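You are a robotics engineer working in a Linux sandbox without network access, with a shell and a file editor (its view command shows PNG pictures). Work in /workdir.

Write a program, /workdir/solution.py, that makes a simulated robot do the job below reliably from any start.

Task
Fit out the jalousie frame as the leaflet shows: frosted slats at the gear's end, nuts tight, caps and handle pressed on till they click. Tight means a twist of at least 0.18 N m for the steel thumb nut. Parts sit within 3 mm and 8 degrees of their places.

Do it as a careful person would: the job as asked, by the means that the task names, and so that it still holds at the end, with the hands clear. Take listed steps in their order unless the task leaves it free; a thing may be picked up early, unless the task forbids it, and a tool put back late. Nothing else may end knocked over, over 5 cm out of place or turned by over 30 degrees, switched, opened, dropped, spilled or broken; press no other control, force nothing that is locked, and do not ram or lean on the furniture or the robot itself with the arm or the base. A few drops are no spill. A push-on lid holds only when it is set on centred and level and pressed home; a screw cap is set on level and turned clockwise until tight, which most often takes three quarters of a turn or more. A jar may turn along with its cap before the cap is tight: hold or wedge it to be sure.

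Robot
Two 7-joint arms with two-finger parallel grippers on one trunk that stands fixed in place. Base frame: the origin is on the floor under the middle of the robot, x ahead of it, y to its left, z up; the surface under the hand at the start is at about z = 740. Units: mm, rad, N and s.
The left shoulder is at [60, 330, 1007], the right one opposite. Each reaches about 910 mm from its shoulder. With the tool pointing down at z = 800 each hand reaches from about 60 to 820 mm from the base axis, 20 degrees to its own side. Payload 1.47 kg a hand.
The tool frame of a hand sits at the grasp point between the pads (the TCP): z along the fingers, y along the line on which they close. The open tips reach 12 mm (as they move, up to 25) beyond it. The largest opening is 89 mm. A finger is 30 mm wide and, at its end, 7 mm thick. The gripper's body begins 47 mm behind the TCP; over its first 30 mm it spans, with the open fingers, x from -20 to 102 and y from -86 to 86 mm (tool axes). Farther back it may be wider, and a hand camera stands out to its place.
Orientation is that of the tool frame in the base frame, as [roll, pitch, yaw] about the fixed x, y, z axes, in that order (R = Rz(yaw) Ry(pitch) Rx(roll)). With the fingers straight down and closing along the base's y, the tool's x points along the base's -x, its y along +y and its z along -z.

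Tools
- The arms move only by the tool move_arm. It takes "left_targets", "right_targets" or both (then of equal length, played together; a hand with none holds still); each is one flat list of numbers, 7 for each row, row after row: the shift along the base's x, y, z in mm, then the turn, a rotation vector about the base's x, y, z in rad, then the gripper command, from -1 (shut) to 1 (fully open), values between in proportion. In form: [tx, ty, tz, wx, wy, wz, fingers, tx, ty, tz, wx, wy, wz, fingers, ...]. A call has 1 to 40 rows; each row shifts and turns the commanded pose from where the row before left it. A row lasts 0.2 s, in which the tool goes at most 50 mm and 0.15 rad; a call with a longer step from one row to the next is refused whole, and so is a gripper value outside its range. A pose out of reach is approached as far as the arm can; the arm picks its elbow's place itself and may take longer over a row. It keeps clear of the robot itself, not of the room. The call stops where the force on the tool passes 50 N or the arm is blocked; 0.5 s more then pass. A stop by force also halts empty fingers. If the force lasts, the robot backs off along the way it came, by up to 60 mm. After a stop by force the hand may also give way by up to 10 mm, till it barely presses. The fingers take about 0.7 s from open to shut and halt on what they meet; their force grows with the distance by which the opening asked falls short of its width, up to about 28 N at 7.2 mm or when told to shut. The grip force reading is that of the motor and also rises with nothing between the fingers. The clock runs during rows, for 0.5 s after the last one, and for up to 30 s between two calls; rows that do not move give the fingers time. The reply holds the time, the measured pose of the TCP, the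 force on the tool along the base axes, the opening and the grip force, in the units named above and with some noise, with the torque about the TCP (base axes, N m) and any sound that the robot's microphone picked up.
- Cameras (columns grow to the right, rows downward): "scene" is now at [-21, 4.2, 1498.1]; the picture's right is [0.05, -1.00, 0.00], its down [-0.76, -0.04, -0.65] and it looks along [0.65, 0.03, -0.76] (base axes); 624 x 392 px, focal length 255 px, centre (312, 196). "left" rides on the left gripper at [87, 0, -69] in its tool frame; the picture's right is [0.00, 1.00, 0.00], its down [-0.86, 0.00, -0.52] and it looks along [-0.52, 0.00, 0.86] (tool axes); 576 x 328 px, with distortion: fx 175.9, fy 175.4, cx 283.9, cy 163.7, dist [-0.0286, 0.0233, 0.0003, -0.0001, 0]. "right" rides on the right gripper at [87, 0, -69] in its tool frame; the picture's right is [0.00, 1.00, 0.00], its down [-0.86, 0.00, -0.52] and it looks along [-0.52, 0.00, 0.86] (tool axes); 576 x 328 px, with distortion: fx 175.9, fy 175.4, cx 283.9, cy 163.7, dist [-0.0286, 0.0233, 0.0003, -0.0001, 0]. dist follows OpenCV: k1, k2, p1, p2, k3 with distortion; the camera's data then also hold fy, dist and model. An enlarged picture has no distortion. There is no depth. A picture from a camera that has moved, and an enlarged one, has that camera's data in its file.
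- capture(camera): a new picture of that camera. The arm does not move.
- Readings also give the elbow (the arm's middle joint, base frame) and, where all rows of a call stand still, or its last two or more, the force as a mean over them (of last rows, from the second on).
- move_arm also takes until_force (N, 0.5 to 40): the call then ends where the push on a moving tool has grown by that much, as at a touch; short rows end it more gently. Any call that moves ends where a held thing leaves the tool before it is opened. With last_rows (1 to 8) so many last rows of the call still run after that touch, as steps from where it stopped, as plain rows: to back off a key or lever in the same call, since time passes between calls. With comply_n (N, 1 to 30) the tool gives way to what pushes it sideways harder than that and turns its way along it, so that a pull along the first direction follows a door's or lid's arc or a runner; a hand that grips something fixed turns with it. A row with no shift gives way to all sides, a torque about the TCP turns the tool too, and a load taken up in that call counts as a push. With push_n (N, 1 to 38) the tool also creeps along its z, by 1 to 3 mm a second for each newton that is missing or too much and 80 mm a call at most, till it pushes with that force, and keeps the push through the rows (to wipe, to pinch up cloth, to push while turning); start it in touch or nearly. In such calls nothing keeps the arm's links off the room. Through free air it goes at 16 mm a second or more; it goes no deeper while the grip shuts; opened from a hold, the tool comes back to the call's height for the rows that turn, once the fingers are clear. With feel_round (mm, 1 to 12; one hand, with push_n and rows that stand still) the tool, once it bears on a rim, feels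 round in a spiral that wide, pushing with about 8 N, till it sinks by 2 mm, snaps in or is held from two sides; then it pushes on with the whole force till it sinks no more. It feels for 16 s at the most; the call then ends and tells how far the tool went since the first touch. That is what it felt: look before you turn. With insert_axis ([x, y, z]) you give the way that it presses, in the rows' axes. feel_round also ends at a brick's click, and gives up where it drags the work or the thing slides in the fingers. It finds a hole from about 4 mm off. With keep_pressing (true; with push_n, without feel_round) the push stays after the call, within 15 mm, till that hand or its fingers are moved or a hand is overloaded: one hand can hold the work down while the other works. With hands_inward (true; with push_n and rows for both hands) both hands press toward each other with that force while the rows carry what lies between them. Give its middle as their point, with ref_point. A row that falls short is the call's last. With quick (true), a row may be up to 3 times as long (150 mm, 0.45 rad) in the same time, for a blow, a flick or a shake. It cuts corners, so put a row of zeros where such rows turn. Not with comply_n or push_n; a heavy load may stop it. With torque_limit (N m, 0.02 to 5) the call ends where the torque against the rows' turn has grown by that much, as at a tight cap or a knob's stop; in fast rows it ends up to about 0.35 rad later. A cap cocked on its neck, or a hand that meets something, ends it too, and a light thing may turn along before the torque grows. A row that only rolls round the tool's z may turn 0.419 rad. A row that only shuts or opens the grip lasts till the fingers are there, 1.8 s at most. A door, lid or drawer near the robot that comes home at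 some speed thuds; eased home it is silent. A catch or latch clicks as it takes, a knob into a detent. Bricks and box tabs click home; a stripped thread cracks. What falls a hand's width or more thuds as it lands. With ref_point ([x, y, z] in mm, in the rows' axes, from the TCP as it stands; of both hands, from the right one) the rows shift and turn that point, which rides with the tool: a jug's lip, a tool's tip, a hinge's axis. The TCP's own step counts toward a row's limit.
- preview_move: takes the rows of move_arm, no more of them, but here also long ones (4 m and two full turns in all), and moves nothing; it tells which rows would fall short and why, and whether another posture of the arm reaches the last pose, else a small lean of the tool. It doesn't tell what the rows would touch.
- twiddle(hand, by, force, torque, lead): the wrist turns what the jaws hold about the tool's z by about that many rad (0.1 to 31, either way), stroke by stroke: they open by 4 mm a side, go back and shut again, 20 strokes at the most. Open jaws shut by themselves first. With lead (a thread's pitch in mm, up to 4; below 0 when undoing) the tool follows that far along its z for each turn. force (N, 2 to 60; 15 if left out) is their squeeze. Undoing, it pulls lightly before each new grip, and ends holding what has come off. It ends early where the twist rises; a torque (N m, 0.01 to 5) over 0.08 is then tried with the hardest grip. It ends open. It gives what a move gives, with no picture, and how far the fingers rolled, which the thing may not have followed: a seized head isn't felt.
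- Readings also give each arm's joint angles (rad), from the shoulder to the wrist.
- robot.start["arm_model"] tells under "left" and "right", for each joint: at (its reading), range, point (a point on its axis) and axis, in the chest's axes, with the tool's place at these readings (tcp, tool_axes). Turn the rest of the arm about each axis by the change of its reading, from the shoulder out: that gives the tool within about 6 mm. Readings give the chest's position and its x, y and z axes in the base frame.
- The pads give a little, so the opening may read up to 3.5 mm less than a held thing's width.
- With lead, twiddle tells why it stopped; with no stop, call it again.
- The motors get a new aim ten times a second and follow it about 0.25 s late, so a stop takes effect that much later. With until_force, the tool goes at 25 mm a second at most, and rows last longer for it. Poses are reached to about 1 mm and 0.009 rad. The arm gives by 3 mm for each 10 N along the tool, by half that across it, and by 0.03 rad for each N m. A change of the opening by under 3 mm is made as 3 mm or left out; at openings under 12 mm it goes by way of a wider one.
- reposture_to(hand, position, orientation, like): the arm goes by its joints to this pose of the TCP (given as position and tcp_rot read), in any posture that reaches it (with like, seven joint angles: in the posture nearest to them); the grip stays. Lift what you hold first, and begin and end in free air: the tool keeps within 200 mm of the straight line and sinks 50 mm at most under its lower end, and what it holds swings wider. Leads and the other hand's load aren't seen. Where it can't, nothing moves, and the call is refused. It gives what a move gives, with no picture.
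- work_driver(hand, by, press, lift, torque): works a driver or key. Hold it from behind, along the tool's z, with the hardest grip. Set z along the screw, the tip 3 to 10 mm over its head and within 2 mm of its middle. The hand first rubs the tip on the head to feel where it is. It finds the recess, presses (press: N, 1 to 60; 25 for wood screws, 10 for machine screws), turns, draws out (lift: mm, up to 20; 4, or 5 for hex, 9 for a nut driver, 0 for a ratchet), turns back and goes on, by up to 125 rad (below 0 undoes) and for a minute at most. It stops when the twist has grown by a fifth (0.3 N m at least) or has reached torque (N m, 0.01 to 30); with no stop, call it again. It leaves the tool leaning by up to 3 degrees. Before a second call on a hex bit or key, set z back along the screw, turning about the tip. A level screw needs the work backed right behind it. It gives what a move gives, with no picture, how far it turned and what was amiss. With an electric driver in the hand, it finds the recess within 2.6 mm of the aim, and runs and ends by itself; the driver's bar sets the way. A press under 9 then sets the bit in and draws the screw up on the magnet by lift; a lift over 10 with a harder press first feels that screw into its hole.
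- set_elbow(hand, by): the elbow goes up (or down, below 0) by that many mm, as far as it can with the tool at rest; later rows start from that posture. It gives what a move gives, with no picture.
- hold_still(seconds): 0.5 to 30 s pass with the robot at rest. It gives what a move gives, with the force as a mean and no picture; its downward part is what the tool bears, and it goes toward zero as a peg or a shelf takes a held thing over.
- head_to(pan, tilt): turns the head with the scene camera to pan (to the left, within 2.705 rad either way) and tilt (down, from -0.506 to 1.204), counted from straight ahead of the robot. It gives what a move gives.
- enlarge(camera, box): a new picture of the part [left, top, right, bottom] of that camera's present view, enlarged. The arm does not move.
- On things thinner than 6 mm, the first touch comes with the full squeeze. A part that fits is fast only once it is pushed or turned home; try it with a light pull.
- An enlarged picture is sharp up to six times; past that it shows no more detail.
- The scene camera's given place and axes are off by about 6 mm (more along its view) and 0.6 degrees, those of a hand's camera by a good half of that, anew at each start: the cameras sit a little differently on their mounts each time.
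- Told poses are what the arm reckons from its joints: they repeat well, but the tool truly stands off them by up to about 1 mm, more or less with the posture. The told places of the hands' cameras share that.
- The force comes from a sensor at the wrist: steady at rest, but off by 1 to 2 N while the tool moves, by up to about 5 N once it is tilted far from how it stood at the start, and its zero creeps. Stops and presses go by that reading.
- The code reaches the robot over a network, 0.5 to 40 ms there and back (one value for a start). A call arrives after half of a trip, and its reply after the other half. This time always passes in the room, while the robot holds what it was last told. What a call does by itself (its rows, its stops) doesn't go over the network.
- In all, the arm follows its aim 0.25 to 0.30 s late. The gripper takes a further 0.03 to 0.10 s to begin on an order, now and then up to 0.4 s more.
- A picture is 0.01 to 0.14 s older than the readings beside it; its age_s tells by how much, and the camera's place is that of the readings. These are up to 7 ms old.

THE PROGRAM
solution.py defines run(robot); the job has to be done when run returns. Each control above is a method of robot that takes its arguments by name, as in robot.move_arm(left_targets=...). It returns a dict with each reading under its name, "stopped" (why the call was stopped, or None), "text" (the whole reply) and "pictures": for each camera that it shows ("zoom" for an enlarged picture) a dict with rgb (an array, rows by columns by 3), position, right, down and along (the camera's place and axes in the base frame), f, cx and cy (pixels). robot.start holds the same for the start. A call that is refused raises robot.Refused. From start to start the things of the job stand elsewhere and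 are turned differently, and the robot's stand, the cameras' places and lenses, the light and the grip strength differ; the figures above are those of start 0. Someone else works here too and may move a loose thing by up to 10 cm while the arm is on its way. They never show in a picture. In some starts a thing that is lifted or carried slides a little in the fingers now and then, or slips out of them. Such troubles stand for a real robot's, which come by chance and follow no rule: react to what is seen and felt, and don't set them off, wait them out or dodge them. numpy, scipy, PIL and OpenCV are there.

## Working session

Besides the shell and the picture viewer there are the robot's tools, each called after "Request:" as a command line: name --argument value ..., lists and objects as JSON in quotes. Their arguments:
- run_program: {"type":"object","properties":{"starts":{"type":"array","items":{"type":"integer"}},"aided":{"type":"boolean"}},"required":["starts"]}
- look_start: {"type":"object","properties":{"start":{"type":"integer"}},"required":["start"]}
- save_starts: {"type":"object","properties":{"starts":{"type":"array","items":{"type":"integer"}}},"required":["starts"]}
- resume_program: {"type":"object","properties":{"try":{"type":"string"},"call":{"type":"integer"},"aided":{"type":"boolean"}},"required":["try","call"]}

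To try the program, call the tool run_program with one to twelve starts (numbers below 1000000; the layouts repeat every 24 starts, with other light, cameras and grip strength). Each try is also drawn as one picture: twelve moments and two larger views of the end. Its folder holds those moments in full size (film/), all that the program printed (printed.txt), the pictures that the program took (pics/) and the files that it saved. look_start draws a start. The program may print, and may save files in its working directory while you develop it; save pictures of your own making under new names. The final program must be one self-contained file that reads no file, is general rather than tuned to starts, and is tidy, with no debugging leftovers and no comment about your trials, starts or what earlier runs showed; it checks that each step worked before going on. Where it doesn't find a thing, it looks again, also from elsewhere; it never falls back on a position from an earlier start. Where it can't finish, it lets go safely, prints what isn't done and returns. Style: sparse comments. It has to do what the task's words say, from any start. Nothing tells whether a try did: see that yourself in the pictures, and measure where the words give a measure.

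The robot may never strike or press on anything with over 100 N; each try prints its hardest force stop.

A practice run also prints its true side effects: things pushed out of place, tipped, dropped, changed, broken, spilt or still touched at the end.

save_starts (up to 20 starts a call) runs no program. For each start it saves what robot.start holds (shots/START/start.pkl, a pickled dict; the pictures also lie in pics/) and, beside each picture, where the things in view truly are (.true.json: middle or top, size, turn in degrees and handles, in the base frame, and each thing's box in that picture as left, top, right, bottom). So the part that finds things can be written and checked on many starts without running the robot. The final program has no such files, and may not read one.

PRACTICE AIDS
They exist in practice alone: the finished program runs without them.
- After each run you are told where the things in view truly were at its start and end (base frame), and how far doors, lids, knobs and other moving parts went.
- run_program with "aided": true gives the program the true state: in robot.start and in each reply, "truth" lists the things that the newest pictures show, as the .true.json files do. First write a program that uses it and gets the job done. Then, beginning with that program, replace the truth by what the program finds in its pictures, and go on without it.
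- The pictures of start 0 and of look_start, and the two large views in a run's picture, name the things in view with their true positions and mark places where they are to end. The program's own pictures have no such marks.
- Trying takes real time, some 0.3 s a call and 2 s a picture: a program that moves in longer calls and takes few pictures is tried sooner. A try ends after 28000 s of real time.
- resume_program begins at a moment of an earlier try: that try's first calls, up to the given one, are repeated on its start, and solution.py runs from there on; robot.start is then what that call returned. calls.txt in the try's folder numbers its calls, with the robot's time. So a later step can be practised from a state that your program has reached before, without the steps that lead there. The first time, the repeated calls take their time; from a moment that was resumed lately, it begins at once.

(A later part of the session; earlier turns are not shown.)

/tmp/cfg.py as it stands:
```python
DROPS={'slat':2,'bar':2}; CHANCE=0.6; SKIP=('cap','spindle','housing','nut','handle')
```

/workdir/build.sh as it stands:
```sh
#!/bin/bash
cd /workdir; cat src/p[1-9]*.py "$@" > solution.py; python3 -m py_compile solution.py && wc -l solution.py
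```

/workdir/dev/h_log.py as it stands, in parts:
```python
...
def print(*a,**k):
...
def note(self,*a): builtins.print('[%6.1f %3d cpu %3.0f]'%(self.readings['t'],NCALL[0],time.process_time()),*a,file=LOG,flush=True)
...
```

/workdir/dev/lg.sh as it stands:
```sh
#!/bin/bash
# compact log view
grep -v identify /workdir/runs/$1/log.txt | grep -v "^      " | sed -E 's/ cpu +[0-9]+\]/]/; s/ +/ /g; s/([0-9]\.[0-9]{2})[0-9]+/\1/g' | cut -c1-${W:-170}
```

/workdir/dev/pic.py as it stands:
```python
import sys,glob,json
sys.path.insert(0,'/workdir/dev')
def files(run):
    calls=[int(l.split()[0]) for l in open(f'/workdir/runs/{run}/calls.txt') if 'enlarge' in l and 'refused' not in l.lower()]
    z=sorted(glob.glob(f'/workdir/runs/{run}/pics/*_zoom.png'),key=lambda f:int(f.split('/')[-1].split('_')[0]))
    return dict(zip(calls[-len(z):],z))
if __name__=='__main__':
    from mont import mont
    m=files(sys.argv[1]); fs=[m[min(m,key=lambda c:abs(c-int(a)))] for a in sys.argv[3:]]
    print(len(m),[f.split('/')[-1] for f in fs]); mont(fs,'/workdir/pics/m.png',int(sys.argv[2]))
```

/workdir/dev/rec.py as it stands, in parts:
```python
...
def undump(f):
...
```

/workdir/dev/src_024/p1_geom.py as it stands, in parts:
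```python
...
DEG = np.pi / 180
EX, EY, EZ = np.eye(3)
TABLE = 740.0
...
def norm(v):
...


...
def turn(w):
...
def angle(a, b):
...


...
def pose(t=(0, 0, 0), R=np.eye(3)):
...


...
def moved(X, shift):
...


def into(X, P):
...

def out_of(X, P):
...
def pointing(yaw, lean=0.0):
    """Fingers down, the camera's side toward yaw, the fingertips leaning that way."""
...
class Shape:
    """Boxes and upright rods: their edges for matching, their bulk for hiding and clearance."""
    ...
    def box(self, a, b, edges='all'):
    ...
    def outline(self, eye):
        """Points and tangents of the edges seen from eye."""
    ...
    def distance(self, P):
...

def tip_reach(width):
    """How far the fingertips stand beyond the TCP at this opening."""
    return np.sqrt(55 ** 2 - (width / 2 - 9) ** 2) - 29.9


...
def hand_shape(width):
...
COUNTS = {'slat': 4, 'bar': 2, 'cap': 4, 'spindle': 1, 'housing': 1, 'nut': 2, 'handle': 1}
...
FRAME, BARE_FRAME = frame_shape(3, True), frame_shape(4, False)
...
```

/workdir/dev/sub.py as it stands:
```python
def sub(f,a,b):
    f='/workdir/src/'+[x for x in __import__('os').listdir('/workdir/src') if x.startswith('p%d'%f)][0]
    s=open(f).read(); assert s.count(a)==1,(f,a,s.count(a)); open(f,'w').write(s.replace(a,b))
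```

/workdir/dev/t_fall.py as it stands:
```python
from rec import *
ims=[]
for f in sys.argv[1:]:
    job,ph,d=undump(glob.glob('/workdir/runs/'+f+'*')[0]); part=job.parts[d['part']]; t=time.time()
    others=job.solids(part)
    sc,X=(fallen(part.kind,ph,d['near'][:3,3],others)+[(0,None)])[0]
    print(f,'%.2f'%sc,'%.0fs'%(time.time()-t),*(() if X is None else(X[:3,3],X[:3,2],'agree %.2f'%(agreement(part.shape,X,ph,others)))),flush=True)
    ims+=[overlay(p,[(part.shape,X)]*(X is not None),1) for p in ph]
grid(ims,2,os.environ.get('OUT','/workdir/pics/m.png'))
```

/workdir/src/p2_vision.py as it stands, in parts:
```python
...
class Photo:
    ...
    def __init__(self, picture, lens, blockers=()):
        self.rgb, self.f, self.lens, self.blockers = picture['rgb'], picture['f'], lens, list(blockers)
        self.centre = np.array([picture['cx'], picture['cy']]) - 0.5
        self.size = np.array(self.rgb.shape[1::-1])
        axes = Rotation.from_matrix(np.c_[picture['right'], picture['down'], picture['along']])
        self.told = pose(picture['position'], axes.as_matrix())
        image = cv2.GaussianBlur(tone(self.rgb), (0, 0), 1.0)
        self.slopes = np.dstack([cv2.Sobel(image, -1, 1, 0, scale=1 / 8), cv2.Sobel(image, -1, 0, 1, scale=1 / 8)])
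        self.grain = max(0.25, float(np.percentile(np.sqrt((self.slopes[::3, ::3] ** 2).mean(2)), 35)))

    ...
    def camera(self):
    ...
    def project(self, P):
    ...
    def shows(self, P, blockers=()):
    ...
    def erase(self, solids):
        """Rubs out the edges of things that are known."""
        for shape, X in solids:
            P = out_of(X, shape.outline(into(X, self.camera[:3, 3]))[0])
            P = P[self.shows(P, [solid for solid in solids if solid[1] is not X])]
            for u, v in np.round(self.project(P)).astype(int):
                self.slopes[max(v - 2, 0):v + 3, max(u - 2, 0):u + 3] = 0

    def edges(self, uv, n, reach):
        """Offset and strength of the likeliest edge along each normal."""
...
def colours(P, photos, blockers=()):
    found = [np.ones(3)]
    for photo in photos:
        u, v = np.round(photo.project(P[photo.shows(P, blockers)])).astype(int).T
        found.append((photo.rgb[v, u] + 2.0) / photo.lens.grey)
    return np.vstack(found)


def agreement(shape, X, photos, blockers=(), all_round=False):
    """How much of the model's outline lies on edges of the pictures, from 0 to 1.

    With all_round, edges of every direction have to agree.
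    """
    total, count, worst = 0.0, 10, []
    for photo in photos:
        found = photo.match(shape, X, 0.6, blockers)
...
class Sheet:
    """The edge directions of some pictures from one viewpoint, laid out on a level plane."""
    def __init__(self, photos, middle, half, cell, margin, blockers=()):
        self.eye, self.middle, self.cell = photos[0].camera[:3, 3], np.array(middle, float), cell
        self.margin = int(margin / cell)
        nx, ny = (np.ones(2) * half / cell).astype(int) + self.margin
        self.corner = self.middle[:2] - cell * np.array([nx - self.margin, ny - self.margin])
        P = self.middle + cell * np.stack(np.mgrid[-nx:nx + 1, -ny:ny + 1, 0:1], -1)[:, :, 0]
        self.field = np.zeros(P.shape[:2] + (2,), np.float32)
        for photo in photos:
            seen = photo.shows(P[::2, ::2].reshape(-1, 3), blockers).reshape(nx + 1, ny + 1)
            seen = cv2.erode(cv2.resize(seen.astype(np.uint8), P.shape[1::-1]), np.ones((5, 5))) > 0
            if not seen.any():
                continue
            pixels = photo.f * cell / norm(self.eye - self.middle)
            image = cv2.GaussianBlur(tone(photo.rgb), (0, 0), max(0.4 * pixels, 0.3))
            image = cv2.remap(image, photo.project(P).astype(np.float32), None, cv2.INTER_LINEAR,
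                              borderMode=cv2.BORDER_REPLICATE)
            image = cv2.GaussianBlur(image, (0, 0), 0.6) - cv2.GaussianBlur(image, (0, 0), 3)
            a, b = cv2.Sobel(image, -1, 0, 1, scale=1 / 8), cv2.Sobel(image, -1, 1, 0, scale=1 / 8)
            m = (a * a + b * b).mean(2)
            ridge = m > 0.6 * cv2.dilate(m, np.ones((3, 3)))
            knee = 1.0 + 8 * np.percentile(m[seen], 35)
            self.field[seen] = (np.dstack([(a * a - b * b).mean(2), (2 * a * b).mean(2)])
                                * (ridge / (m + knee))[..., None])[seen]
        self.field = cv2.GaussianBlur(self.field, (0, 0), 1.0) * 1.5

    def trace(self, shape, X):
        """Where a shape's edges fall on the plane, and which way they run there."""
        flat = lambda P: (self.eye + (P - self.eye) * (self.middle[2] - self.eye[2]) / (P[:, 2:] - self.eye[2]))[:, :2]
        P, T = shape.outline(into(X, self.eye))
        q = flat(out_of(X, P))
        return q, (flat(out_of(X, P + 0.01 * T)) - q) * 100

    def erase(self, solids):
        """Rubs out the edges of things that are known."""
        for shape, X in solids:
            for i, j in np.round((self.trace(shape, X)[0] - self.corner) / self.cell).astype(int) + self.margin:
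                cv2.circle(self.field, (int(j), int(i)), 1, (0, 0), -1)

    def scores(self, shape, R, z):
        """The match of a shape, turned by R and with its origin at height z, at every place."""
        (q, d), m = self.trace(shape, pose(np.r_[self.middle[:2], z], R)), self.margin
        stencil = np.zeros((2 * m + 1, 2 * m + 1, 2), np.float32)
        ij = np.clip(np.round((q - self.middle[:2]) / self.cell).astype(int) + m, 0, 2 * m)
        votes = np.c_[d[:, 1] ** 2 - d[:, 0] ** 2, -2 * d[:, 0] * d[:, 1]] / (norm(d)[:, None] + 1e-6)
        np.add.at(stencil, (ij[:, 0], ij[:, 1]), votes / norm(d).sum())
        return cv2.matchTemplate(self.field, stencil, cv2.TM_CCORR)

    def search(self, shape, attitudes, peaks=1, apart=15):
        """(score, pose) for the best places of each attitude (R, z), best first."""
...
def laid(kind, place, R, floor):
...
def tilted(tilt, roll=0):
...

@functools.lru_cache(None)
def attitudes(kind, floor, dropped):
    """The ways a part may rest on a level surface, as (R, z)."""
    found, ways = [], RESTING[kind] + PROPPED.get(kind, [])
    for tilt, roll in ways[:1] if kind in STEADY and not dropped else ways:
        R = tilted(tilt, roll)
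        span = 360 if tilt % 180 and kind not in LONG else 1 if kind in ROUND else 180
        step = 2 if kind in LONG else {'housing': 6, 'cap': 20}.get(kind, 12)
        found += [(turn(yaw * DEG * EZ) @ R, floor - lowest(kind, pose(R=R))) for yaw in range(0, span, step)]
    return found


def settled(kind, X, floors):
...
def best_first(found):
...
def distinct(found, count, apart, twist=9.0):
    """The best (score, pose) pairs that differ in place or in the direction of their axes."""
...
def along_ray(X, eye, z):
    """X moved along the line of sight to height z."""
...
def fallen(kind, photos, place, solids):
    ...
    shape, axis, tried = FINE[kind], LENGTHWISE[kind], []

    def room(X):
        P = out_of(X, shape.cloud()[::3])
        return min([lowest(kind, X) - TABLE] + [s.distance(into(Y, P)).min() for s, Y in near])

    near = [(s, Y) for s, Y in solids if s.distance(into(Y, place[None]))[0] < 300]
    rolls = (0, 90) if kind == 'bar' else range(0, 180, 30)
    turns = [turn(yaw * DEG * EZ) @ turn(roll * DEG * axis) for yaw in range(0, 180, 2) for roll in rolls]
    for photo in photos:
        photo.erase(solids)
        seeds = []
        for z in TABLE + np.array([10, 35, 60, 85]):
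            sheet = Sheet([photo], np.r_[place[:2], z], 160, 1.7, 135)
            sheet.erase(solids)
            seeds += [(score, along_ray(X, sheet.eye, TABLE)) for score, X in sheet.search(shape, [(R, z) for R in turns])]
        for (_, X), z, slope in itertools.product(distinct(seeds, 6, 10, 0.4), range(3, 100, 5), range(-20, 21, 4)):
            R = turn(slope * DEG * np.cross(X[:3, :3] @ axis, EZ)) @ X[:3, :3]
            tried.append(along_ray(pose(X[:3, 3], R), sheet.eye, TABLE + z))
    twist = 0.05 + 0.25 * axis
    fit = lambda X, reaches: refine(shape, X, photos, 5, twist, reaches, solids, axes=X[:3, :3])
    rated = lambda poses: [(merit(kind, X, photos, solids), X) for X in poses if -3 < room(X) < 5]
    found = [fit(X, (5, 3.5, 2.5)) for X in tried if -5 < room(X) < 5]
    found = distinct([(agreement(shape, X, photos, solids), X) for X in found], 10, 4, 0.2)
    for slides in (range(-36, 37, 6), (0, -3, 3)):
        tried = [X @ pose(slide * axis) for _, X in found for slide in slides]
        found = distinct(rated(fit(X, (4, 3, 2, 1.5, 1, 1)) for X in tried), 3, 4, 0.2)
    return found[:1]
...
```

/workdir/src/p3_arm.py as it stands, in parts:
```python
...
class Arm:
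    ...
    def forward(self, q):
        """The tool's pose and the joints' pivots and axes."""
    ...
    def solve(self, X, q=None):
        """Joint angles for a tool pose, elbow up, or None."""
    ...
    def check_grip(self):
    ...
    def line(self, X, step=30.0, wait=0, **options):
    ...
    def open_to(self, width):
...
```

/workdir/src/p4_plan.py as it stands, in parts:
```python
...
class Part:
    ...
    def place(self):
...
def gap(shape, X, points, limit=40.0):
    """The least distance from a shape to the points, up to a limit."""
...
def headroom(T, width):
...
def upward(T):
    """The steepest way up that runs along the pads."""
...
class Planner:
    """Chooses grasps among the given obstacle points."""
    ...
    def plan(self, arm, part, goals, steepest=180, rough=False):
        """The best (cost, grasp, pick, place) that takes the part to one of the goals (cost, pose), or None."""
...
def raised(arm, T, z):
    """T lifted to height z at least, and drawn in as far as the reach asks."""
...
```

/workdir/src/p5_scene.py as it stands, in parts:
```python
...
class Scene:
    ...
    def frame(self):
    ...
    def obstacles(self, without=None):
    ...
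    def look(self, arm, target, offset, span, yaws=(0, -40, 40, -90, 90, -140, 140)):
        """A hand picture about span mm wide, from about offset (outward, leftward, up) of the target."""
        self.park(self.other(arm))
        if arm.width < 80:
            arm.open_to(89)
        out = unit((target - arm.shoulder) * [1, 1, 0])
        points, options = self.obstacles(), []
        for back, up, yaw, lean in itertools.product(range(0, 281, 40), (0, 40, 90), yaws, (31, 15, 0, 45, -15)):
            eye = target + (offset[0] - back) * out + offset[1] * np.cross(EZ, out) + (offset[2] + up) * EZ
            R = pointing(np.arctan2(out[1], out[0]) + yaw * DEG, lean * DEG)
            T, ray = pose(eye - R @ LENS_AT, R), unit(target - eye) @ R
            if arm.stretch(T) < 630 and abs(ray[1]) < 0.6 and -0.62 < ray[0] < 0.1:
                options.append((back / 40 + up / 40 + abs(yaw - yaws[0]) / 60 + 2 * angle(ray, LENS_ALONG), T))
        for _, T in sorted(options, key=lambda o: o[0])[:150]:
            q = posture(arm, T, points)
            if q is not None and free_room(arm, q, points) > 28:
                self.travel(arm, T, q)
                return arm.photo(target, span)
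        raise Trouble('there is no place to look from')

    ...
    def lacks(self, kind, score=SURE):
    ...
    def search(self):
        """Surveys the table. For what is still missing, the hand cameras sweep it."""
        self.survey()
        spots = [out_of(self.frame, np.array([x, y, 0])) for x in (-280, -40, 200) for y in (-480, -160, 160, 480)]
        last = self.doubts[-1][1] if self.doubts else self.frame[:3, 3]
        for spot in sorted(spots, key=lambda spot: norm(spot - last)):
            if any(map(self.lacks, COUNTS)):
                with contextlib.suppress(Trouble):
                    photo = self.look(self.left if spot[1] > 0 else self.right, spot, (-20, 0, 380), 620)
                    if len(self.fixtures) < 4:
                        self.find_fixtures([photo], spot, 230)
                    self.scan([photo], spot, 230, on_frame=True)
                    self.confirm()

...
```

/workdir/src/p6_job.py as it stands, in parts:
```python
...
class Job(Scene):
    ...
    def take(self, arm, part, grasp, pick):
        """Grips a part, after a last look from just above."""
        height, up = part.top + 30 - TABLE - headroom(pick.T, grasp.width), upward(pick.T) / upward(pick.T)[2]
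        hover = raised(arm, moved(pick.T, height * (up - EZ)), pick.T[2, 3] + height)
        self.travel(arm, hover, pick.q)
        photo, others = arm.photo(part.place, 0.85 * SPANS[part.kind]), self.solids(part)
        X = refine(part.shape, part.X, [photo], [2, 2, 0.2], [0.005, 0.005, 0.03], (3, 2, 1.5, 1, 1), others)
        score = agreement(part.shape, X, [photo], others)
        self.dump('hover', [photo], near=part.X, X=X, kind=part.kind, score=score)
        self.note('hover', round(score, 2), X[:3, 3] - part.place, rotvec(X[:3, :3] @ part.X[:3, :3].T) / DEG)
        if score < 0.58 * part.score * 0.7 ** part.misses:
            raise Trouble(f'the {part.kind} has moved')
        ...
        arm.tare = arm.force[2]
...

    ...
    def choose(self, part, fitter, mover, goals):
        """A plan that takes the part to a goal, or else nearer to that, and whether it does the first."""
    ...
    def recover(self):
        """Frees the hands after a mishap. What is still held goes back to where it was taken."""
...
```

```bash
cd /workdir; cat > /tmp/e4.py <<'EOF'
from sub import sub
sub(2,'''        for shape, X in solids:
            P = out_of(X, shape.outline(into(X, self.camera[:3, 3]))[0])
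            P = P[self.shows(P, [solid for solid in solids if solid[1] is not X])]
            for u, v in np.round(self.project(P)).astype(int):
                self.slopes[max(v - 2, 0):v + 3, max(u - 2, 0):u + 3] = 0
''','''        for shape, X in solids:
            P = out_of(X, wire(shape).outline(into(X, self.camera[:3, 3]))[0])
            P = P[self.shows(P, [solid for solid in solids if solid[1] is not X and solid[0] is not FRAME])]
            for u, v in np.round(self.project(P)).astype(int):
                cv2.circle(self.fresh, (int(u), int(v)), 2, 0, -1)
        self.slopes *= self.fresh[..., None]
''')
sub(2,"""        self.grain = max(""","""        self.fresh = np.ones(self.rgb.shape[:2], np.float32)
        self.grain = max(""")
sub(2,'''    def trace(self, shape, X):
        """Where a shape's edges fall on the plane, and which way they run there."""
        flat = lambda P: (self.eye + (P - self.eye) * (self.middle[2] - self.eye[2]) / (P[:, 2:] - self.eye[2]))[:, :2]
        P, T = shape.outline(into(X, self.eye))
        q = flat(out_of(X, P))
        return q, (flat(out_of(X, P + 0.01 * T)) - q) * 100

    def erase(self, solids):
        """Rubs out the edges of things that are known."""
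        for shape, X in solids:
            for i, j in np.round((self.trace(shape, X)[0] - self.corner) / self.cell).astype(int) + self.margin:
                cv2.circle(self.field, (int(j), int(i)), 1, (0, 0), -1)

    def scores(self, shape, R, z):
        """The match of a shape, turned by R and with its origin at height z, at every place."""
        (q, d), m = self.trace(shape, pose(np.r_[self.middle[:2], z], R)), self.margin
''','''    def scores(self, shape, R, z):
        """The match of a shape, turned by R and with its origin at height z, at every place."""
        flat = lambda P: (self.eye + (P - self.eye) * (self.middle[2] - self.eye[2]) / (P[:, 2:] - self.eye[2]))[:, :2]
        X, m = pose(np.r_[self.middle[:2], z], R), self.margin
        P, T = shape.outline(into(X, self.eye))
        q = flat(out_of(X, P))
        d = (flat(out_of(X, P + 0.01 * T)) - q) * 100
''')
sub(2,"""            image = cv2.remap(image, photo.project(P).astype(np.float32), None, cv2.INTER_LINEAR,
                              borderMode=cv2.BORDER_REPLICATE)
""","""            uv = photo.project(P).astype(np.float32)
            image = cv2.remap(image, uv, None, cv2.INTER_LINEAR, borderMode=cv2.BORDER_REPLICATE)
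""")
sub(2,"ridge = m > 0.6 * cv2.dilate(m, np.ones((3, 3)))","ridge = (m > 0.6 * cv2.dilate(m, np.ones((3, 3)))) * cv2.remap(photo.fresh, uv, None, cv2.INTER_NEAREST)")
sub(1,'''def tip_reach(width):''','''@functools.lru_cache(None)
def wire(shape):
    """A shape with every one of its edges."""
    s = Shape(2)
    for lo, hi in shape.boxes:
        s.box(lo, hi)
    for rod in shape.rods:
        s.rod(*rod)
    return s


def tip_reach(width):''')
sub(2,"""    turns = [turn(yaw * DEG * EZ) @ turn(roll * DEG * axis) for yaw in range(0, 180, 2) for roll in rolls]
    for photo in photos:
        photo.erase(solids)
        seeds = []
        for z in TABLE + np.array([10, 35, 60, 85]):
            sheet = Sheet([photo], np.r_[place[:2], z], 160, 1.7, 135)
            sheet.erase(solids)
            seeds += [(score, along_ray(X, sheet.eye, TABLE)) for score, X in sheet.search(shape, [(R, z) for R in turns])]
        for (_, X), z, slope in itertools.product(distinct(seeds, 6, 10, 0.4), range(3, 100, 5), range(-20, 21, 4)):
            R = turn(slope * DEG * np.cross(X[:3, :3] @ axis, EZ)) @ X[:3, :3]
            tried.append(along_ray(pose(X[:3, 3], R), sheet.eye, TABLE + z))
""","""    for photo in photos:
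        photo.erase(solids)
        eye, seeds = photo.camera[:3, 3], []
        sheets = [Sheet([photo], np.r_[place[:2], TABLE + z], 160, 1.7, 135) for z in (8, 35, 62, 90)]
        for yaws in np.arange(0, 180, 2).reshape(10, -1):
            turns = [turn(yaw * DEG * EZ) @ turn(roll * DEG * axis) for yaw in yaws for roll in rolls]
            found = [f for sheet in sheets for f in sheet.search(shape, [(R, sheet.middle[2]) for R in turns])]
            found = distinct([(score, along_ray(X, eye, TABLE)) for score, X in found], 4, 10, 0.4)
            seeds += [(score * 0.8 ** rank, X) for rank, (score, X) in enumerate(found)]
        for (_, X), z, slope in itertools.product(best_first(seeds)[:12], range(3, 100, 5), range(-20, 21, 4)):
            R = turn(slope * DEG * np.cross(X[:3, :3] @ axis, EZ)) @ X[:3, :3]
            tried.append(along_ray(pose(X[:3, 3], R), eye, TABLE + z))
""")
EOF
PYTHONPATH=dev python3 /tmp/e4.py; cd dev;  export OMP_NUM_THREADS=1; (python3 t_fall.py 025_start6/d0299 025_start6/d0311 025_start6/d0366 025_start8/d0162 > /tmp/a.txt 2>&1 &  OUT=/workdir/pics/m2.png python3 t_fall.py 024_start0/d0227 024_start0/d0373 024_start11/d0214  025_start6/d0106 > /tmp/b.txt 2>&1; wait); cat /tmp/a.txt /tmp/b.txt
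```

```text
025_start6/d0299 0.83 78s [402.5  -61.36 744.11] [0. 0. 1.] agree 0.83
025_start6/d0311 0.81 71s [401.7  -60.83 745.18] [ 0.24 -0.09  0.97] agree 0.81
025_start6/d0366 0.63 86s [607.1   97.1  833.51] [0.06 0.13 0.99] agree 0.63
025_start8/d0162 0.76 95s [710.63 238.89 817.56] [-0.   -0.01  1.  ] agree 0.76
024_start0/d0227 0.80 83s [ 652.27 -101.67  765.4 ] [ 0.08 -1.   -0.01] agree 0.80
024_start0/d0373 0.74 76s [ 657.49 -121.66  764.44] [ 0.11  0.99 -0.01] agree 0.74
024_start11/d0214 0.77 82s [658.16 -99.5  759.98] [ 0.15 -0.02  0.99] agree 0.77
025_start6/d0106 0.83 76s [586.53  65.24 801.24] [-0.01 -0.2   0.98] agree 0.83
```

```bash
cd /workdir; cat > /tmp/e5.py <<'EOF'
from sub import sub
sub(2,"if angle(true_up, up) < (22 if tilt % 180 else 6) * DEG and abs(Y[2, 3] - X[2, 3]) < (7 if tilt % 180 else 3):",
"leeway = 22 if tilt % 180 else 16 if kind == 'bar' else 6\n        if angle(true_up, up) < leeway * DEG and abs(Y[2, 3] - X[2, 3]) < (7 if tilt % 180 else 3):")
sub(1,"    s.box([-27, -52, -80], [30, 52, -47], 'none')\n","    s.box([-20, -52, -80], [21, 52, -47], 'none')\n")
EOF
PYTHONPATH=dev python3 /tmp/e5.py; cd dev; cat > t_gap.py <<'EOF'
from rec import *
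job,ph,d=undump('/workdir/runs/021_start52/d0575_examine_cap.pkl')
job.parts=[p for p in job.parts if p.fitted]; print([p.kind for p in job.parts])
F=job.frame
for kind in sys.argv[1:]:
  for x in (-108,-60,-72,0,12,60,72,108):
    o=[]; t=time.time()
    for y in (-90,0,85):
      s=''
      for w,yaw in [((0,0),0),((180,0),0)]+[((90 if kind=='cap' else 76,0),a) for a in (0,30,60,90)]:
        part=Part(kind,laid(kind,out_of(F,np.array([x,y,0.])),turn(yaw*DEG*EZ)@tilted(*w),TABLE)); job.parts.append(part)
        res='-'
        for arm in job.arms:
            if job.choose(part,arm,arm,None)[0]: res=arm.side[0]; break
        job.parts.remove(part); s+=res
      o.append(s)
    print(kind,x,o,'%.0fs'%(time.time()-t),flush=True)
EOF
OMP_NUM_THREADS=1 timeout 500 python3 t_gap.py cap; ls ../runs/005_start0/pics ../runs/006_start0/pics | head -40
```

```text
../runs/005_start0/pics:
000_left.json
000_left.png
000_right.json
000_right.png
000_scene.json
000_scene.png
005_scene.json
005_scene.png
007_zoom.json
007_zoom.png
010_zoom.json
010_zoom.png
012_zoom.json
012_zoom.png
015_zoom.json
015_zoom.png
017_zoom.json
017_zoom.png
020_zoom.json
020_zoom.png
022_zoom.json
022_zoom.png
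025_zoom.json
025_zoom.png
027_zoom.json
027_zoom.png
030_zoom.json
030_zoom.png
032_zoom.json
032_zoom.png
035_zoom.json
035_zoom.png
037_zoom.json
037_zoom.png
040_zoom.json
040_zoom.png
042_zoom.json
042_zoom.png
045_zoom.json
```

```bash
cd /workdir/dev; cat > t_gap1.py <<'EOF'
from rec import *
job,ph,d=undump('/workdir/runs/021_start52/d0575_examine_cap.pkl')
job.parts=[p for p in job.parts if p.fitted]; print([p.kind for p in job.parts],flush=True)
F=job.frame; kind='cap'
for x,y,w,yaw in((-60,0,(0,0),0),(-60,0,(90,0),90),(-108,0,(0,0),0)):
    part=Part(kind,laid(kind,out_of(F,np.array([x,y,0.])),turn(yaw*DEG*EZ)@tilted(*w),TABLE)); job.parts.append(part)
    pts=job.obstacles(part)
    for a in (0,180):
      for lean in (0,5,-5):
        R=pointing(a*DEG,lean*DEG); T=pose(part.place+R@[0,0,-(tip_reach(15)-4)]+EZ,R)
        near=pts[norm(pts-T[:3,3])<230]; P=into(T,near); dd=hand_shape(22).distance(P)
        print(x,y,w,a,lean,'gap %.1f at'%dd.min(),P[dd.argmin()])
    t=time.time(); pl=Planner(pts); f=pl.plan(job.right,part,[(0,laid(kind,np.array([400,-300.]),part.X[:3,:3],TABLE))]); print(f and f[0],len(pl.rated),time.time()-t,flush=True)
    job.parts.remove(part)
EOF
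OMP_NUM_THREADS=1 timeout 300 python3 t_gap1.py
```

```text
['slat', 'slat', 'slat', 'slat', 'bar', 'bar', 'cap', 'cap', 'cap']
-60 0 (0, 0) 0 0 gap 5.7 at [ 26.74 -46.71 -57.53]
-60 0 (0, 0) 0 5 gap 1.3 at [-21.28  47.68 -59.7 ]
-60 0 (0, 0) 0 -5 gap -1.2 at [ 19.79 -46.71 -59.57]
-60 0 (0, 0) 180 0 gap 6.7 at [-26.74  46.71 -57.53]
-60 0 (0, 0) 180 5 gap -0.2 at [-19.79  46.71 -59.57]
-60 0 (0, 0) 180 -5 gap 0.3 at [ 21.28 -47.68 -59.7 ]
1.8682388303330721 42 1.1533629894256592
-60 0 (90, 0) 0 0 gap 5.7 at [ 26.74 -46.71 -59.03]
-60 0 (90, 0) 0 5 gap 1.2 at [-21.15  47.68 -61.19]
-60 0 (90, 0) 0 -5 gap -1.7 at [ 84.42  11.36 -66.73]
-60 0 (90, 0) 180 0 gap 6.7 at [-26.74  46.71 -59.03]
-60 0 (90, 0) 180 5 gap -0.3 at [-19.66  46.71 -61.06]
-60 0 (90, 0) 180 -5 gap 0.2 at [ 21.15 -47.68 -61.19]
2.3557867472916265 12 0.19637823104858398
-108 0 (0, 0) 0 0 gap -6.3 at [ 14.75 -39.44 -57.53]
-108 0 (0, 0) 0 5 gap -0.4 at [15.01 11.38 18.77]
-108 0 (0, 0) 0 -5 gap -11.5 at [  7.85  40.43 -58.52]
-108 0 (0, 0) 180 0 gap -5.3 at [-14.74  46.7  -57.53]
-108 0 (0, 0) 180 5 gap -11.5 at [ -7.85 -40.43 -58.52]
-108 0 (0, 0) 180 -5 gap -0.4 at [-15.01 -11.38  18.77]
None 4954 16.267051935195923
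```

```bash
cd /workdir; cat > /tmp/e6.py <<'EOF'
from sub import sub
sub(5,"""        points, options = self.obstacles(), []
""","""        start = target + offset[0] * out + offset[1] * np.cross(EZ, out) + offset[2] * EZ
        if (np.abs(into(self.frame, target)) < [122, 122, 30]).all():
            # Between the slats the sight is free only along them.
            start = target + offset[1] * self.frame[:3, 1] + offset[2] * EZ
        points, options = self.obstacles(), []
""")
sub(5,"            eye = target + (offset[0] - back) * out + offset[1] * np.cross(EZ, out) + (offset[2] + up) * EZ\n","            eye = start - back * out + up * EZ\n")
sub(5,"""        spots = [out_of(self.frame, np.array([x, y, 0])) for x in (-280, -40, 200) for y in (-480, -160, 160, 480)]
        last = self.doubts[-1][1] if self.doubts else self.frame[:3, 3]
        for spot in sorted(spots, key=lambda spot: norm(spot - last)):
""","""        spots = [(out_of(self.frame, np.array([x, y, 0])), 380) for x in (-280, -40, 200) for y in (-480, -160, 160, 480)]
        spots += [(out_of(self.frame, x * EX), 270) for x in (-30, 30)]
        last = self.doubts[-1][1] if self.doubts else self.frame[:3, 3]
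        for spot, height in sorted(spots, key=lambda s: norm(s[0] - last)):
""")
sub(5,"spot, (-20, 0, 380), 620)","spot, (-20, 0, height), 620)")
sub(6,"""        height, up = part.top + 30 - TABLE - headroom(pick.T, grasp.width), upward(pick.T) / upward(pick.T)[2]
        hover = raised(arm, moved(pick.T, height * (up - EZ)), pick.T[2, 3] + height)
""","""        points, up = self.obstacles(part), upward(pick.T) / upward(pick.T)[2]
        for height in part.top - TABLE - headroom(pick.T, grasp.width) + np.arange(30, 110, 8):
            hover = raised(arm, moved(pick.T, height * (up - EZ)), pick.T[2, 3] + height)
            if gap(hand_shape(round(arm.width)), hover, points) > 5:
                break
""")
sub(6,"        if score < 0.58 * part.score * 0.7 ** part.misses:","        if score < 0.58 * part.score * 0.7 ** part.misses and photo.shows(part.points, others).mean() > 0.3:")
EOF
PYTHONPATH=dev python3 /tmp/e6.py
cat > dev/h_drop.py <<'EOF'


# dev only: lets things fall in mid-carry to exercise the recovery
_jump=Arm.jump
RNG=[None]; JOB=[None]
def let_fall(self):
    self.link.note('FORCED DROP',self.part.kind,(self.X@self.hold)[:3,3])
    w,g=self.width,self.gripped; self.gripped=0; self.open_to(w+14); self.open_to(0); self.gripped=g; self.check_grip()
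def jump(self,X,q,halvings=2):
    if RNG[0] is None: RNG[0]=np.random.default_rng(int(abs(self.link.robot.start['pictures']['scene']['position'][0])*1000))
    p=self.part
    if p and halvings==2 and self.gripped and AT.get(p.kind) and self.grasp.width!=75:
        side,x,y,z,tilt=AT[p.kind][0]
        if side==self.side[0]:
            AT[p.kind].pop(0)
            T=moved(self.X,0); T[:3,:3]=turn(tilt*DEG*self.X[:3,0])@T[:3,:3]; T[:3,3]=out_of(JOB[0].frame,np.array([x,y,z])+RNG[0].uniform(-8,8,3))
            qq=self.solve(T)
            if qq is not None:
                U=moved(T,EZ*max(0,900-T[2,3])); _jump(self,U,self.solve(U,qq),1); self.line(T,10); let_fall(self)
    if p and halvings==2 and self.gripped and DROPS.get(p.kind,0)>0 and np.abs(q-self.joints).max()>0.15 and RNG[0].random()<CHANCE:
        DROPS[p.kind]-=1; f=RNG[0].uniform(0.15,0.95); h=self.joints+f*(q-self.joints)
        _jump(self,self.forward(h)[0],h,1); let_fall(self)
    return _jump(self,X,q,halvings)
Arm.jump=jump
class Abort(Exception): pass
_adv=Job.advance
def advance(self,arm,part,goals):
    self.count+=1
    if self.count>ROUNDS: raise Abort()
    return _adv(self,arm,part,goals)
Job.advance=advance
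_fit=Job.fit
def fit(self,arm,kind,x,y):
    self.count=0; JOB[0]=self
    if kind in SKIP: return
    try: _fit(self,arm,kind,x,y)
    except (Trouble,Abort) as e:
        print('STEP FAILED',kind,e); self.recover()
        for p in self.parts:
            if not p.fitted and p.kind==kind and (p.misses>=2 or p.lost): p.fitted=True
        if self.lacks(kind): COUNTS[kind]-=1
Job.fit=fit
ROUNDS=7; AT={}; DROPS={}; CHANCE=0.6; SKIP=()
EOF
echo "AT={'slat':[('l',-270,200,150,15)],'cap':[('l',-55,20,140,0)]}; DROPS={'housing':1,'handle':1,'spindle':1}" > /tmp/cfg.py; ./build.sh dev/h_log.py dev/h_drop.py /tmp/cfg.py
```

```text
2051 solution.py
```

Request:
run_program --starts '[9,10]'

```text
start 9: the program ran to its end; ended at 1984 s after 1055 calls; force stops 0; side effects: none; picture: runs/026_start9/film.png
truly, at the start (base frame, mm): frosted glass slat middle [609.0, 312.0, 789.0], turned -111.0 degrees; frosted glass slat middle [702.0, 276.0, 789.0], turned -111.0 degrees; green glass slat middle [562.0, 330.0, 789.0], turned -111.0 degrees; green glass slat middle [656.0, 294.0, 789.0], turned -111.0 degrees; link bar middle [685.0, -317.0, 760.0], turned -90.0 degrees; link bar middle [685.0, -369.0, 760.0], turned -90.0 degrees; worm spindle middle [880.0, -330.0, 768.0], turned 12.0 degrees; gear housing middle [750.0, -420.0, 762.0], turned -90.0 degrees; keeper cap middle [607.0, -420.0, 758.0], turned -90.0 degrees; keeper cap middle [466.0, -371.0, 749.0], turned 95.0 degrees; keeper cap middle [607.0, -470.0, 758.0], turned -90.0 degrees; keeper cap middle [556.0, -568.0, 749.0], turned 37.0 degrees; steel thumb nut middle [650.0, -420.0, 765.0], turned -90.0 degrees; steel thumb nut middle [678.0, -524.0, 751.0], turned -39.0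 degrees; tee handle middle [682.0, -596.0, 750.0], turned -41.0 degrees
truly, at the end (base frame, mm): frosted glass slat middle [625.0, -26.0, 791.0], turned 90.0 degrees; frosted glass slat middle [565.0, -26.0, 791.0], turned -90.0 degrees; green glass slat middle [745.0, -25.0, 791.0], turned -90.0 degrees; green glass slat middle [685.0, -25.0, 792.0], turned -90.0 degrees; link bar middle [656.0, -170.0, 784.0], turned -90.0 degrees; link bar middle [655.0, 120.0, 784.0], turned 90.0 degrees; gear housing middle [570.0, -225.0, 773.0], turned 89.0 degrees; keeper cap middle [604.0, -61.0, 747.0], turned 58.0 degrees; keeper cap middle [745.0, -170.0, 798.0], turned 171.0 degrees; keeper cap middle [565.0, 120.0, 798.0], turned 17.0 degrees; keeper cap middle [565.0, -170.0, 798.0], turned -173.0 degrees; steel thumb nut middle [610.0, -225.0, 781.0], turned -108.0 degrees; steel thumb nut middle [530.0, -225.0, 781.0], turned -29.0 degrees; tee handle middle [570.0, -225.0, 806.0], turned 90.0 degrees
Trying again: the slat has slipped.
Trying again: the cap has slipped.
Trying again: the cap is not where it was.
Trying again: the cap was missed.
Trying again: the cap was missed.
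Trying again: the cap was missed.
Trying again: the cap was missed.
STEP FAILED cap 
Trying again: the spindle has slipped.
Trying again: the spindle is not where it was.
Trying again: the handle has slipped.
The jalousie is fitted out.

start 10: the program ran to its end; ended at 1638 s after 839 calls; force stops 0; side effects: none; picture: runs/026_start10/film.png
truly, at the start (base frame, mm): frosted glass slat middle [573.0, 348.0, 789.0], turned -58.0 degrees; frosted glass slat middle [658.0, 401.0, 789.0], turned -58.0 degrees; green glass slat middle [531.0, 321.0, 789.0], turned -58.0 degrees; green glass slat middle [616.0, 374.0, 789.0], turned -58.0 degrees; link bar middle [707.0, -287.0, 760.0], turned -90.0 degrees; link bar middle [707.0, -339.0, 760.0], turned -90.0 degrees; worm spindle middle [435.0, -424.0, 768.0], turned -25.0 degrees; gear housing middle [697.0, -198.0, 753.0], turned -80.0 degrees; keeper cap middle [629.0, -390.0, 758.0], turned -90.0 degrees; keeper cap middle [446.0, -310.0, 749.0], turned -172.0 degrees; keeper cap middle [632.0, -457.0, 758.0], turned 52.0 degrees; keeper cap middle [465.0, -506.0, 749.0], turned -23.0 degrees; steel thumb nut middle [672.0, -390.0, 765.0], turned -90.0 degrees; steel thumb nut middle [610.0, -508.0, 751.0], turned 134.0 degrees; tee handle middle [743.0, -439.0, 765.0], turned 0.0 degrees
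truly, at the end (base frame, mm): frosted glass slat middle [565.0, 26.0, 791.0], turned -90.0 degrees; frosted glass slat middle [624.0, 24.0, 791.0], turned -90.0 degrees; green glass slat middle [684.0, 26.0, 791.0], turned 90.0 degrees; green glass slat middle [744.0, 26.0, 791.0], turned 90.0 degrees; link bar middle [656.0, -121.0, 784.0], turned -90.0 degrees; link bar middle [654.0, 170.0, 784.0], turned 90.0 degrees; worm spindle middle [570.0, -175.0, 776.0], turned -9.0 degrees; gear housing middle [571.0, -175.0, 773.0], turned -90.0 degrees; keeper cap middle [745.0, 170.0, 798.0], turned -103.0 degrees; keeper cap middle [745.0, -120.0, 798.0], turned -156.0 degrees; keeper cap middle [565.0, 170.0, 798.0], turned 144.0 degrees; keeper cap middle [565.0, -120.0, 798.0], turned 157.0 degrees; steel thumb nut middle [610.0, -175.0, 781.0], turned -59.0 degrees; steel thumb nut middle [530.0, -175.0, 781.0], turned -167.0 degrees; tee handle middle [570.0, -175.0, 806.0], turned -91.0 degrees
Trying again: the slat has slipped.
Trying again: the cap has slipped.
The jalousie is fitted out.
```

```bash
cd /workdir; for r in 026_start9 026_start10; do echo == $r; W=190 dev/lg.sh $r | grep -v "^\[.*\] \(calibrate\|fixture\|survey\)" > /tmp/$r.txt; grep -A22 "FORCED DROP slat" /tmp/$r.txt | grep -v "=====" | head -22; done; echo; grep -A42 "FORCED DROP cap" /tmp/026_start9.txt; echo; grep -A14 "FORCED DROP cap" /tmp/026_start10.txt
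```

```text
== 026_start9
[ 177.9 81] FORCED DROP slat [380.5 177.39 865. ]
[ 179.3 82] < move_arm {} | heard: thud
Trying again: the slat has slipped.
[ 195.2 93] hunt 0.76 [373.01 181.17 778.39] [ 0.03 -0.01 1. ]
[ 233.6 99] examine slat 0.75 [375.22 181.56 777.5 ] [ 2.21 0.39 -0.89] 0.0
[ 233.6 99] plan slat left final cost 1.8 leans 0/0 w 5 slack 18/11 [0. 0. 4.71] [ 0. 0. 20.] [565.57 -24.72 815.87] [-0. 0. -1.]
[ 242.5 103] hover 0.92 [ 0.11 -0.05 -0. ] [ 0. 0. -0.]
[ 250.4 107] grip 5.0 5 [0.17 0.49 0.39] [-0.4 0.6 0.3]
[ 253.4 109] load 2.4
[ 259.7 115] held 0.89 [ 0.43 -1.17 0.47] 0.1 5.0
[ 268.7 118] down 0 [ 0.1 -0.26 0. ] [-0.12 0.89 36.95] [-0.2 2.5 -2.1] 5.0
[ 273.5 119] down 1 [ 0.1 -0.26 0. ] [-0.02 1.12 0.05] [-2.7 4.9 3.6] 5.0
[ 278.7 124] check 0.92 [ 0.01 -0.55 0.76] [ 0.06 -0.49 -0.15]
[ 286.9 131] examine slat 0.84 [608.8 311.98 789.27] [-0.56 0.55 0. ] 0.0
[ 286.9 131] plan slat left final cost 1.6 leans 0/0 w 5 slack 18/11 [0. 0. 4.71] [ 0. 0. 20.] [625.57 -24.66 815.87] [-0. 0. -1.]
[ 295.7 134] hover 0.89 [ 0.45 -0.17 -0. ] [-0. 0.01 -0.06]
[ 303.5 138] grip 5.0 5 [-0.05 0.38 -0.18] [-1.4 0.7 0.3]
[ 306.5 140] load 2.2
[ 313.8 146] held 0.89 [ 0.53 -1.06 0.85] 0.2 5.0
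[ 323.6 149] down 0 [ 0.21 -0.19 0. ] [-0.35 0.65 31.31] [ 0.2 1.4 -2.5] 5.0
[ 328.0 150] down 1 [ 0.21 -0.19 0. ] [-0.52 0.8 -0.18] [ 0.3 1. -2.4] 5.0
[ 332.8 155] check 0.9 [ 0. -0.72 -0.02] [ 0.06 -0.01 -0.03]
== 026_start10
[ 172.5 79] FORCED DROP slat [394.54 233. 864.8 ]
Trying again: the slat has slipped.
[ 189.0 91] hunt 0.87 [364.14 214.28 743.18] [ 0.85 0.53 -0.01]
[ 226.3 100] examine slat 0.78 [364.35 214.15 742.5 ] [ 0.21 -0.14 -0.68] 90.0
[ 226.3 100] offer [ 0. -40. 0.] 75 [-0. 0. -1.] [ 1. 0. -0.]
[ 240.9 106] hover 0.93 [ 1.72 -0.02 0.04] [-0.08 -0.05 -0.02]
[ 245.8 110] grip 74.7 75 [-0.14 -0.08 0.15] [-0.4 0. -0.6]
[ 248.2 112] load 2.5
[ 253.3 115] plan slat left final cost 7.3 leans 45/0 w 5 slack 18/11 [0. 0. 4.71] [ 0. 30. 20.] [563.22 54.49 815.97] [-0. -0. -1.]
[ 256.6 118] hover 0.89 [ 0. -1.12 0.02] [ 0.06 -0.01 -0.43]
[ 265.8 122] grip 5.2 5 [-0.54 -0.02 0.31] [ 0.5 -0.5 -0.6]
[ 277.6 130] held 0.8 [-0.48 1.11 0.28] 0.9 4.8
[ 287.1 133] down 0 [-0.03 0.12 0. ] [ 0.67 0.33 29.48] [1.7 0. 0. ] 4.8
[ 291.0 134] down 1 [-0.03 0.12 0. ] [ 1.12 0.53 -0.32] [1.7 0.9 2.5] 4.8
[ 296.3 139] check 0.88 [-0. 1.04 0.36] [-0.06 -0.03 0.06]
[ 305.3 146] examine slat 0.77 [655.71 399.69 789.57] [-1.83 -1.38 -0. ] 0.0
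[ 305.3 146] plan slat left final cost 1.6 leans 0/0 w 5 slack 18/11 [0. 0. 4.71] [ 0. 0. 20.] [623.2 24.44 815.97] [-0. -0. -1.]
[ 313.7 149] hover 0.89 [ 0.3 0.18 -0. ] [0. 0.01 0.04]
[ 321.5 153] grip 4.8 5 [ 0.08 0.23 -0.38] [1.4 1.1 0. ]
[ 324.4 155] load 1.7
[ 332.4 161] held 0.82 [-0.61 0.27 -0.41] -0.4 4.8
[ 342.1 164] down 0 [-0.42 -0.35 0. ] [ 1.34 0.66 32.21] [ 2.1 0.4 -2.7] 4.8

[ 809.6 462] FORCED DROP cap [600.42 -18. 854.24]
[ 810.9 463] < move_arm {} | heard: thud
Trying again: the cap has slipped.
[ 823.5 474] examine cap 0.02 [578.25 -36.11 747.5 ] [-22.27 -18.11 -1.52] 90.0
Trying again: the cap is not where it was.
[ 842.4 500] examine cap 0.59 [604.87 -61.46 747.44] [ 0. -0.23 -0.06] 90.0
[ 853.8 507] examine cap 0.61 [605.04 -61.04 747.5 ] [0.17 0.42 0.06] 90.0
[ 853.8 507] plan cap left stage cost 19.4 leans 5/5 w 15 slack 18/11 [ 0. 0. 21.08] [0. 0. 4.] [392.27 -59.32 768.5 ] [ 0.04 -0.08 -1. ]
[ 871.1 511] hover 0.0 [0. 0. 0.] [0. 0. 0.]
Trying again: the cap was missed.
[ 887.5 523] examine cap 0.65 [604.99 -60.74 747.5 ] [-0.05 0.3 -0. ] 90.0
[ 887.5 523] plan cap left stage cost 19.5 leans 5/5 w 15 slack 18/11 [ 0. 0. 21.08] [0. 0. 4.] [392.27 -59.32 768.5 ] [ 0.04 -0.08 -1. ]
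[ 904.4 527] hover 0.0 [0. 0. 0.] [0. 0. 0.]
Trying again: the cap was missed.
[ 929.1 555] examine cap 0.64 [605.03 -61.14 747.5 ] [ 0.03 -0.4 0. ] 90.0
[ 929.1 555] plan cap left stage cost 19.3 leans 5/5 w 15 slack 18/11 [ 0. 0. 21.08] [0. 0. 4.] [392.27 -59.32 768.5 ] [ 0.04 -0.08 -1. ]
[ 946.6 559] hover 0.0 [0. 0. 0.] [0. 0. 0.]
Trying again: the cap was missed.
[ 963.4 571] examine cap 0.67 [605.05 -60.99 747.5 ] [ 0.02 0.15 -0. ] 90.0
[ 963.4 571] plan cap left stage cost 19.5 leans 5/5 w 15 slack 18/11 [ 0. 0. 21.08] [0. 0. 4.] [392.27 -59.32 768.5 ] [ 0.04 -0.08 -1. ]
[ 980.0 575] hover 0.0 [0. 0. 0.] [0. 0. 0.]
Trying again: the cap was missed.
STEP FAILED cap 
[ 995.0 596] ===== left cap -90 145
[1005.2 603] examine cap 0.62 [ 606.97 -470.55 757.69] [ 1.17 -1.88 0. ] 0.0
[1005.2 603] plan cap right stage cost 2.3 leans 0/0 w 15 slack 18/11 [ 0. 0. 19.08] [0. 0. 1.] [415.25 -24.41 769.08] [ 0. 0. -1.]
[1015.9 608] hover 0.76 [ 0.02 0.7 -0. ] [0. 0.02 0. ]
[1022.1 612] grip 15.2 15 [-0.4 -0.35 -0.97] [ 0.5 0.1 -0.6]
[1024.5 614] load 0.2
[1031.5 620] held 0.71 [ 0.09 -0.14 0.64] -0.0 15.2
[1035.8 622] set down [ 0.34 -0.04 0.33]
[1052.7 635] examine cap 0.87 [416.08 -24.18 749. ] [ 0.48 0.24 -0.33] 0.0
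[1052.7 635] plan cap left final cost 2.4 leans 0/0 w 15 slack 18/11 [ 0. 0. 19.08] [0. 0. 1.] [565.44 120.28 817.93] [-0. 0. -1.]
[1060.7 640] hover 0.84 [ 0.76 -0.18 0.03] [ 0.06 0.02 -0. ]
[1066.9 644] grip 14.9 15 [ 0.26 -0.02 -0.11] [0.5 0.1 0.1]
[1069.3 646] load 0.3
[1077.3 652] held 0.71 [1.54 0.16 1.03] -0.4 14.9
[1083.5 654] down 0 [ 0.67 0.04 -0. ] [-0.38 -0.08 2.5 ] [0.6 0.2 0.4] 14.9
[1088.4 659] check 0.8 [-0.33 -0.02 1.73] [ 0.15 -0.06 -0. ]
[1096.0 663] press [ 0. 0. -1.] [1. 0. 0.] 476.33
[1106.6 670] < move_arm {} | heard: snap
[1106.6 670] push 6 [ 3.85 -1.32 16.5 ] 6.6 [-5.7 1.8 26.1]
[1112.9 676] check 0.76 [ 0.02 -0.11 0.24] [ 0.12 0.09 -0. ]

[ 855.4 492] FORCED DROP cap [600.96 36.2 868.3 ]
[ 856.8 493] < move_arm {} | heard: thud
Trying again: the cap has slipped.
[ 869.5 504] examine cap 0.83 [599.13 35.7 749. ] [-1.93 -0.4 -0.02] 0.0
[ 869.5 504] plan cap left final cost 3.2 leans 5/5 w 15 slack 18/11 [ 0. 0. 19.08] [0. 0. 1.] [743.31 171.01 817.96] [-0. -0.09 -1. ]
[ 879.1 508] hover 0.0 [0. 0. 0.] [0. 0. 0.]
[ 885.0 512] grip 15.2 15 [ 0.34 0. -0.01] [ 0.7 0.2 -0.3]
[ 887.3 514] load -0.2
[ 895.4 520] held 0.63 [-1.48 -1.65 -0.47] -0.3 15.2
[ 901.0 522] down 0 [-0.02 -0.07 -0. ] [-0.14 0.31 0.97] [0.3 0.5 0.2] 15.2
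[ 905.5 527] check 0.8 [-0.25 -0.01 1.09] [ 0.12 -0.11 -0. ]
[ 912.6 531] press [ 0.09 0. -1. ] [1. 0. 0.09] 612.66
[ 922.7 538] < move_arm {} | heard: snap
[ 922.7 538] push 6 [ 3.2 -0.7 16.4] 8.0 [-2.3 0.6 18.7]
[ 929.0 544] check 0.8 [-0.01 -0.13 -0.19] [ 0.09 -0.01 0. ]
```

```bash
cd /workdir; sed -n '/^ *508 /,/^ *517 /p' runs/026_start9/calls.txt | cut -c1-420; grep -B2 -A16 "FORCED DROP \(spindle\|handle\|housing\)" /tmp/026_start9.txt | grep -v "\] \(hover\|load\|held\)" | cut -c1-150 | head -60; python3 - <<'EOF'
import json,glob
for f in sorted(glob.glob('/workdir/runs/026_start9/pics/51[0-5]*.json')): print(f)
EOF
```

```text
508 869.1 s reposture_to
509 870.1 s move_arm
510 871.1 s hold_still
511 871.2 s enlarge
512 873.0 s move_arm
513 874.1 s move_arm
514 877.8 s move_arm
515 879.8 s move_arm
516 881.3 s move_arm
517 882.2 s move_arm
[1141.0 692] grip 17.5 18 [-0.63 -0.13 -0.59] [ 1.1 0. -0.6]
[1148.2 697] FORCED DROP spindle [ 624.82 -230.99 864.59]
[1149.6 698] < move_arm {} | heard: thud
Trying again: the spindle has slipped.
[1162.4 709] examine spindle 0.02 [ 619.58 -250.67 768.2 ] [ -5.45 -19.15 -19.75] 85.2
Trying again: the spindle is not where it was.
[1180.9 732] examine spindle 0.78 [ 693.38 -220.02 748.9 ] [ 0.57 -0.64 0. ] 90.0
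[1180.9 732] plan spindle right stage cost 10.9 leans 5/5 w 18 slack 7/11 [ 0. 0. 21.1] [ 0. 0. -2.] [ 514.5 -584.41 769.92] [ 0.04 0.08 -1. ]
[1204.6 741] grip 17.2 18 [-0.14 -0.39 0.1 ] [ 1.3 0. -0.5]
[1218.9 751] set down [ 0.2 -0.16 0.37]
[1232.3 763] examine spindle 0.78 [ 514.57 -583.91 748.9 ] [-0.05 0.87 -0.37] 90.0
[1232.3 763] plan spindle right final cost 8.1 leans 65/25 w 8 slack 18/11 [-11. 0. 20.87] [ 0. 0. 16.] [ 565.12 -206.48 806.14] [ 0.11 -0.41 -0.91]
[1251.8 772] grip 7.6 8 [0.07 0.51 0.1 ] [ 0.7 0.1 -1. ]
--
[1797.5 934] grip 47.9 48 [-0.11 0.17 0.52] [ 1.2 0.1 -0.7]
[1806.0 939] FORCED DROP handle [ 664.49 -329. 829.17]
Trying again: the handle has slipped.
[1819.9 951] examine handle 0.61 [ 685.6 -337.51 756.68] [21.11 -8.61 -9.68] 92.0
[1819.9 951] plan handle right stage cost 15.3 leans 10/22 w 16 slack 12/11 [ 7. 0. 21.09] [ 0. 0. -9.] [ 508.42 -588.02 775.2 ] [-0.32 -0.19 -0.93]
[1841.1 960] grip 16.8 16 [0.73 0.55 0.32] [ 1.1 0.5 -0.3]
[1855.7 970] set down [ 0.02 -0.12 0.78]
[1869.0 982] examine handle 0.63 [ 512.65 -588.29 747.99] [-1.82 -3.67 -2.45] 92.0
[1869.0 982] plan handle right stage cost 15.0 leans 10/22 w 16 slack 7/11 [ 7. 0. 21.09] [ 0. 0. -9.] [ 508.42 -588.02 775.2 ] [-0.32 -0.19 -0.93]
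[1888.4 991] grip 16.5 16 [0.53 0.19 0.13] [ 0.9 0.4 -0.5]
[1901.4 1001] set down [ 0.23 -0.04 0.82]
[1914.7 1013] examine handle 0.71 [ 514.98 -585.19 749.65] [ 0.23 -0.54 -0.83] 112.0
/workdir/runs/026_start9/pics/512_zoom.json
/workdir/runs/026_start9/pics/515_zoom.json
```

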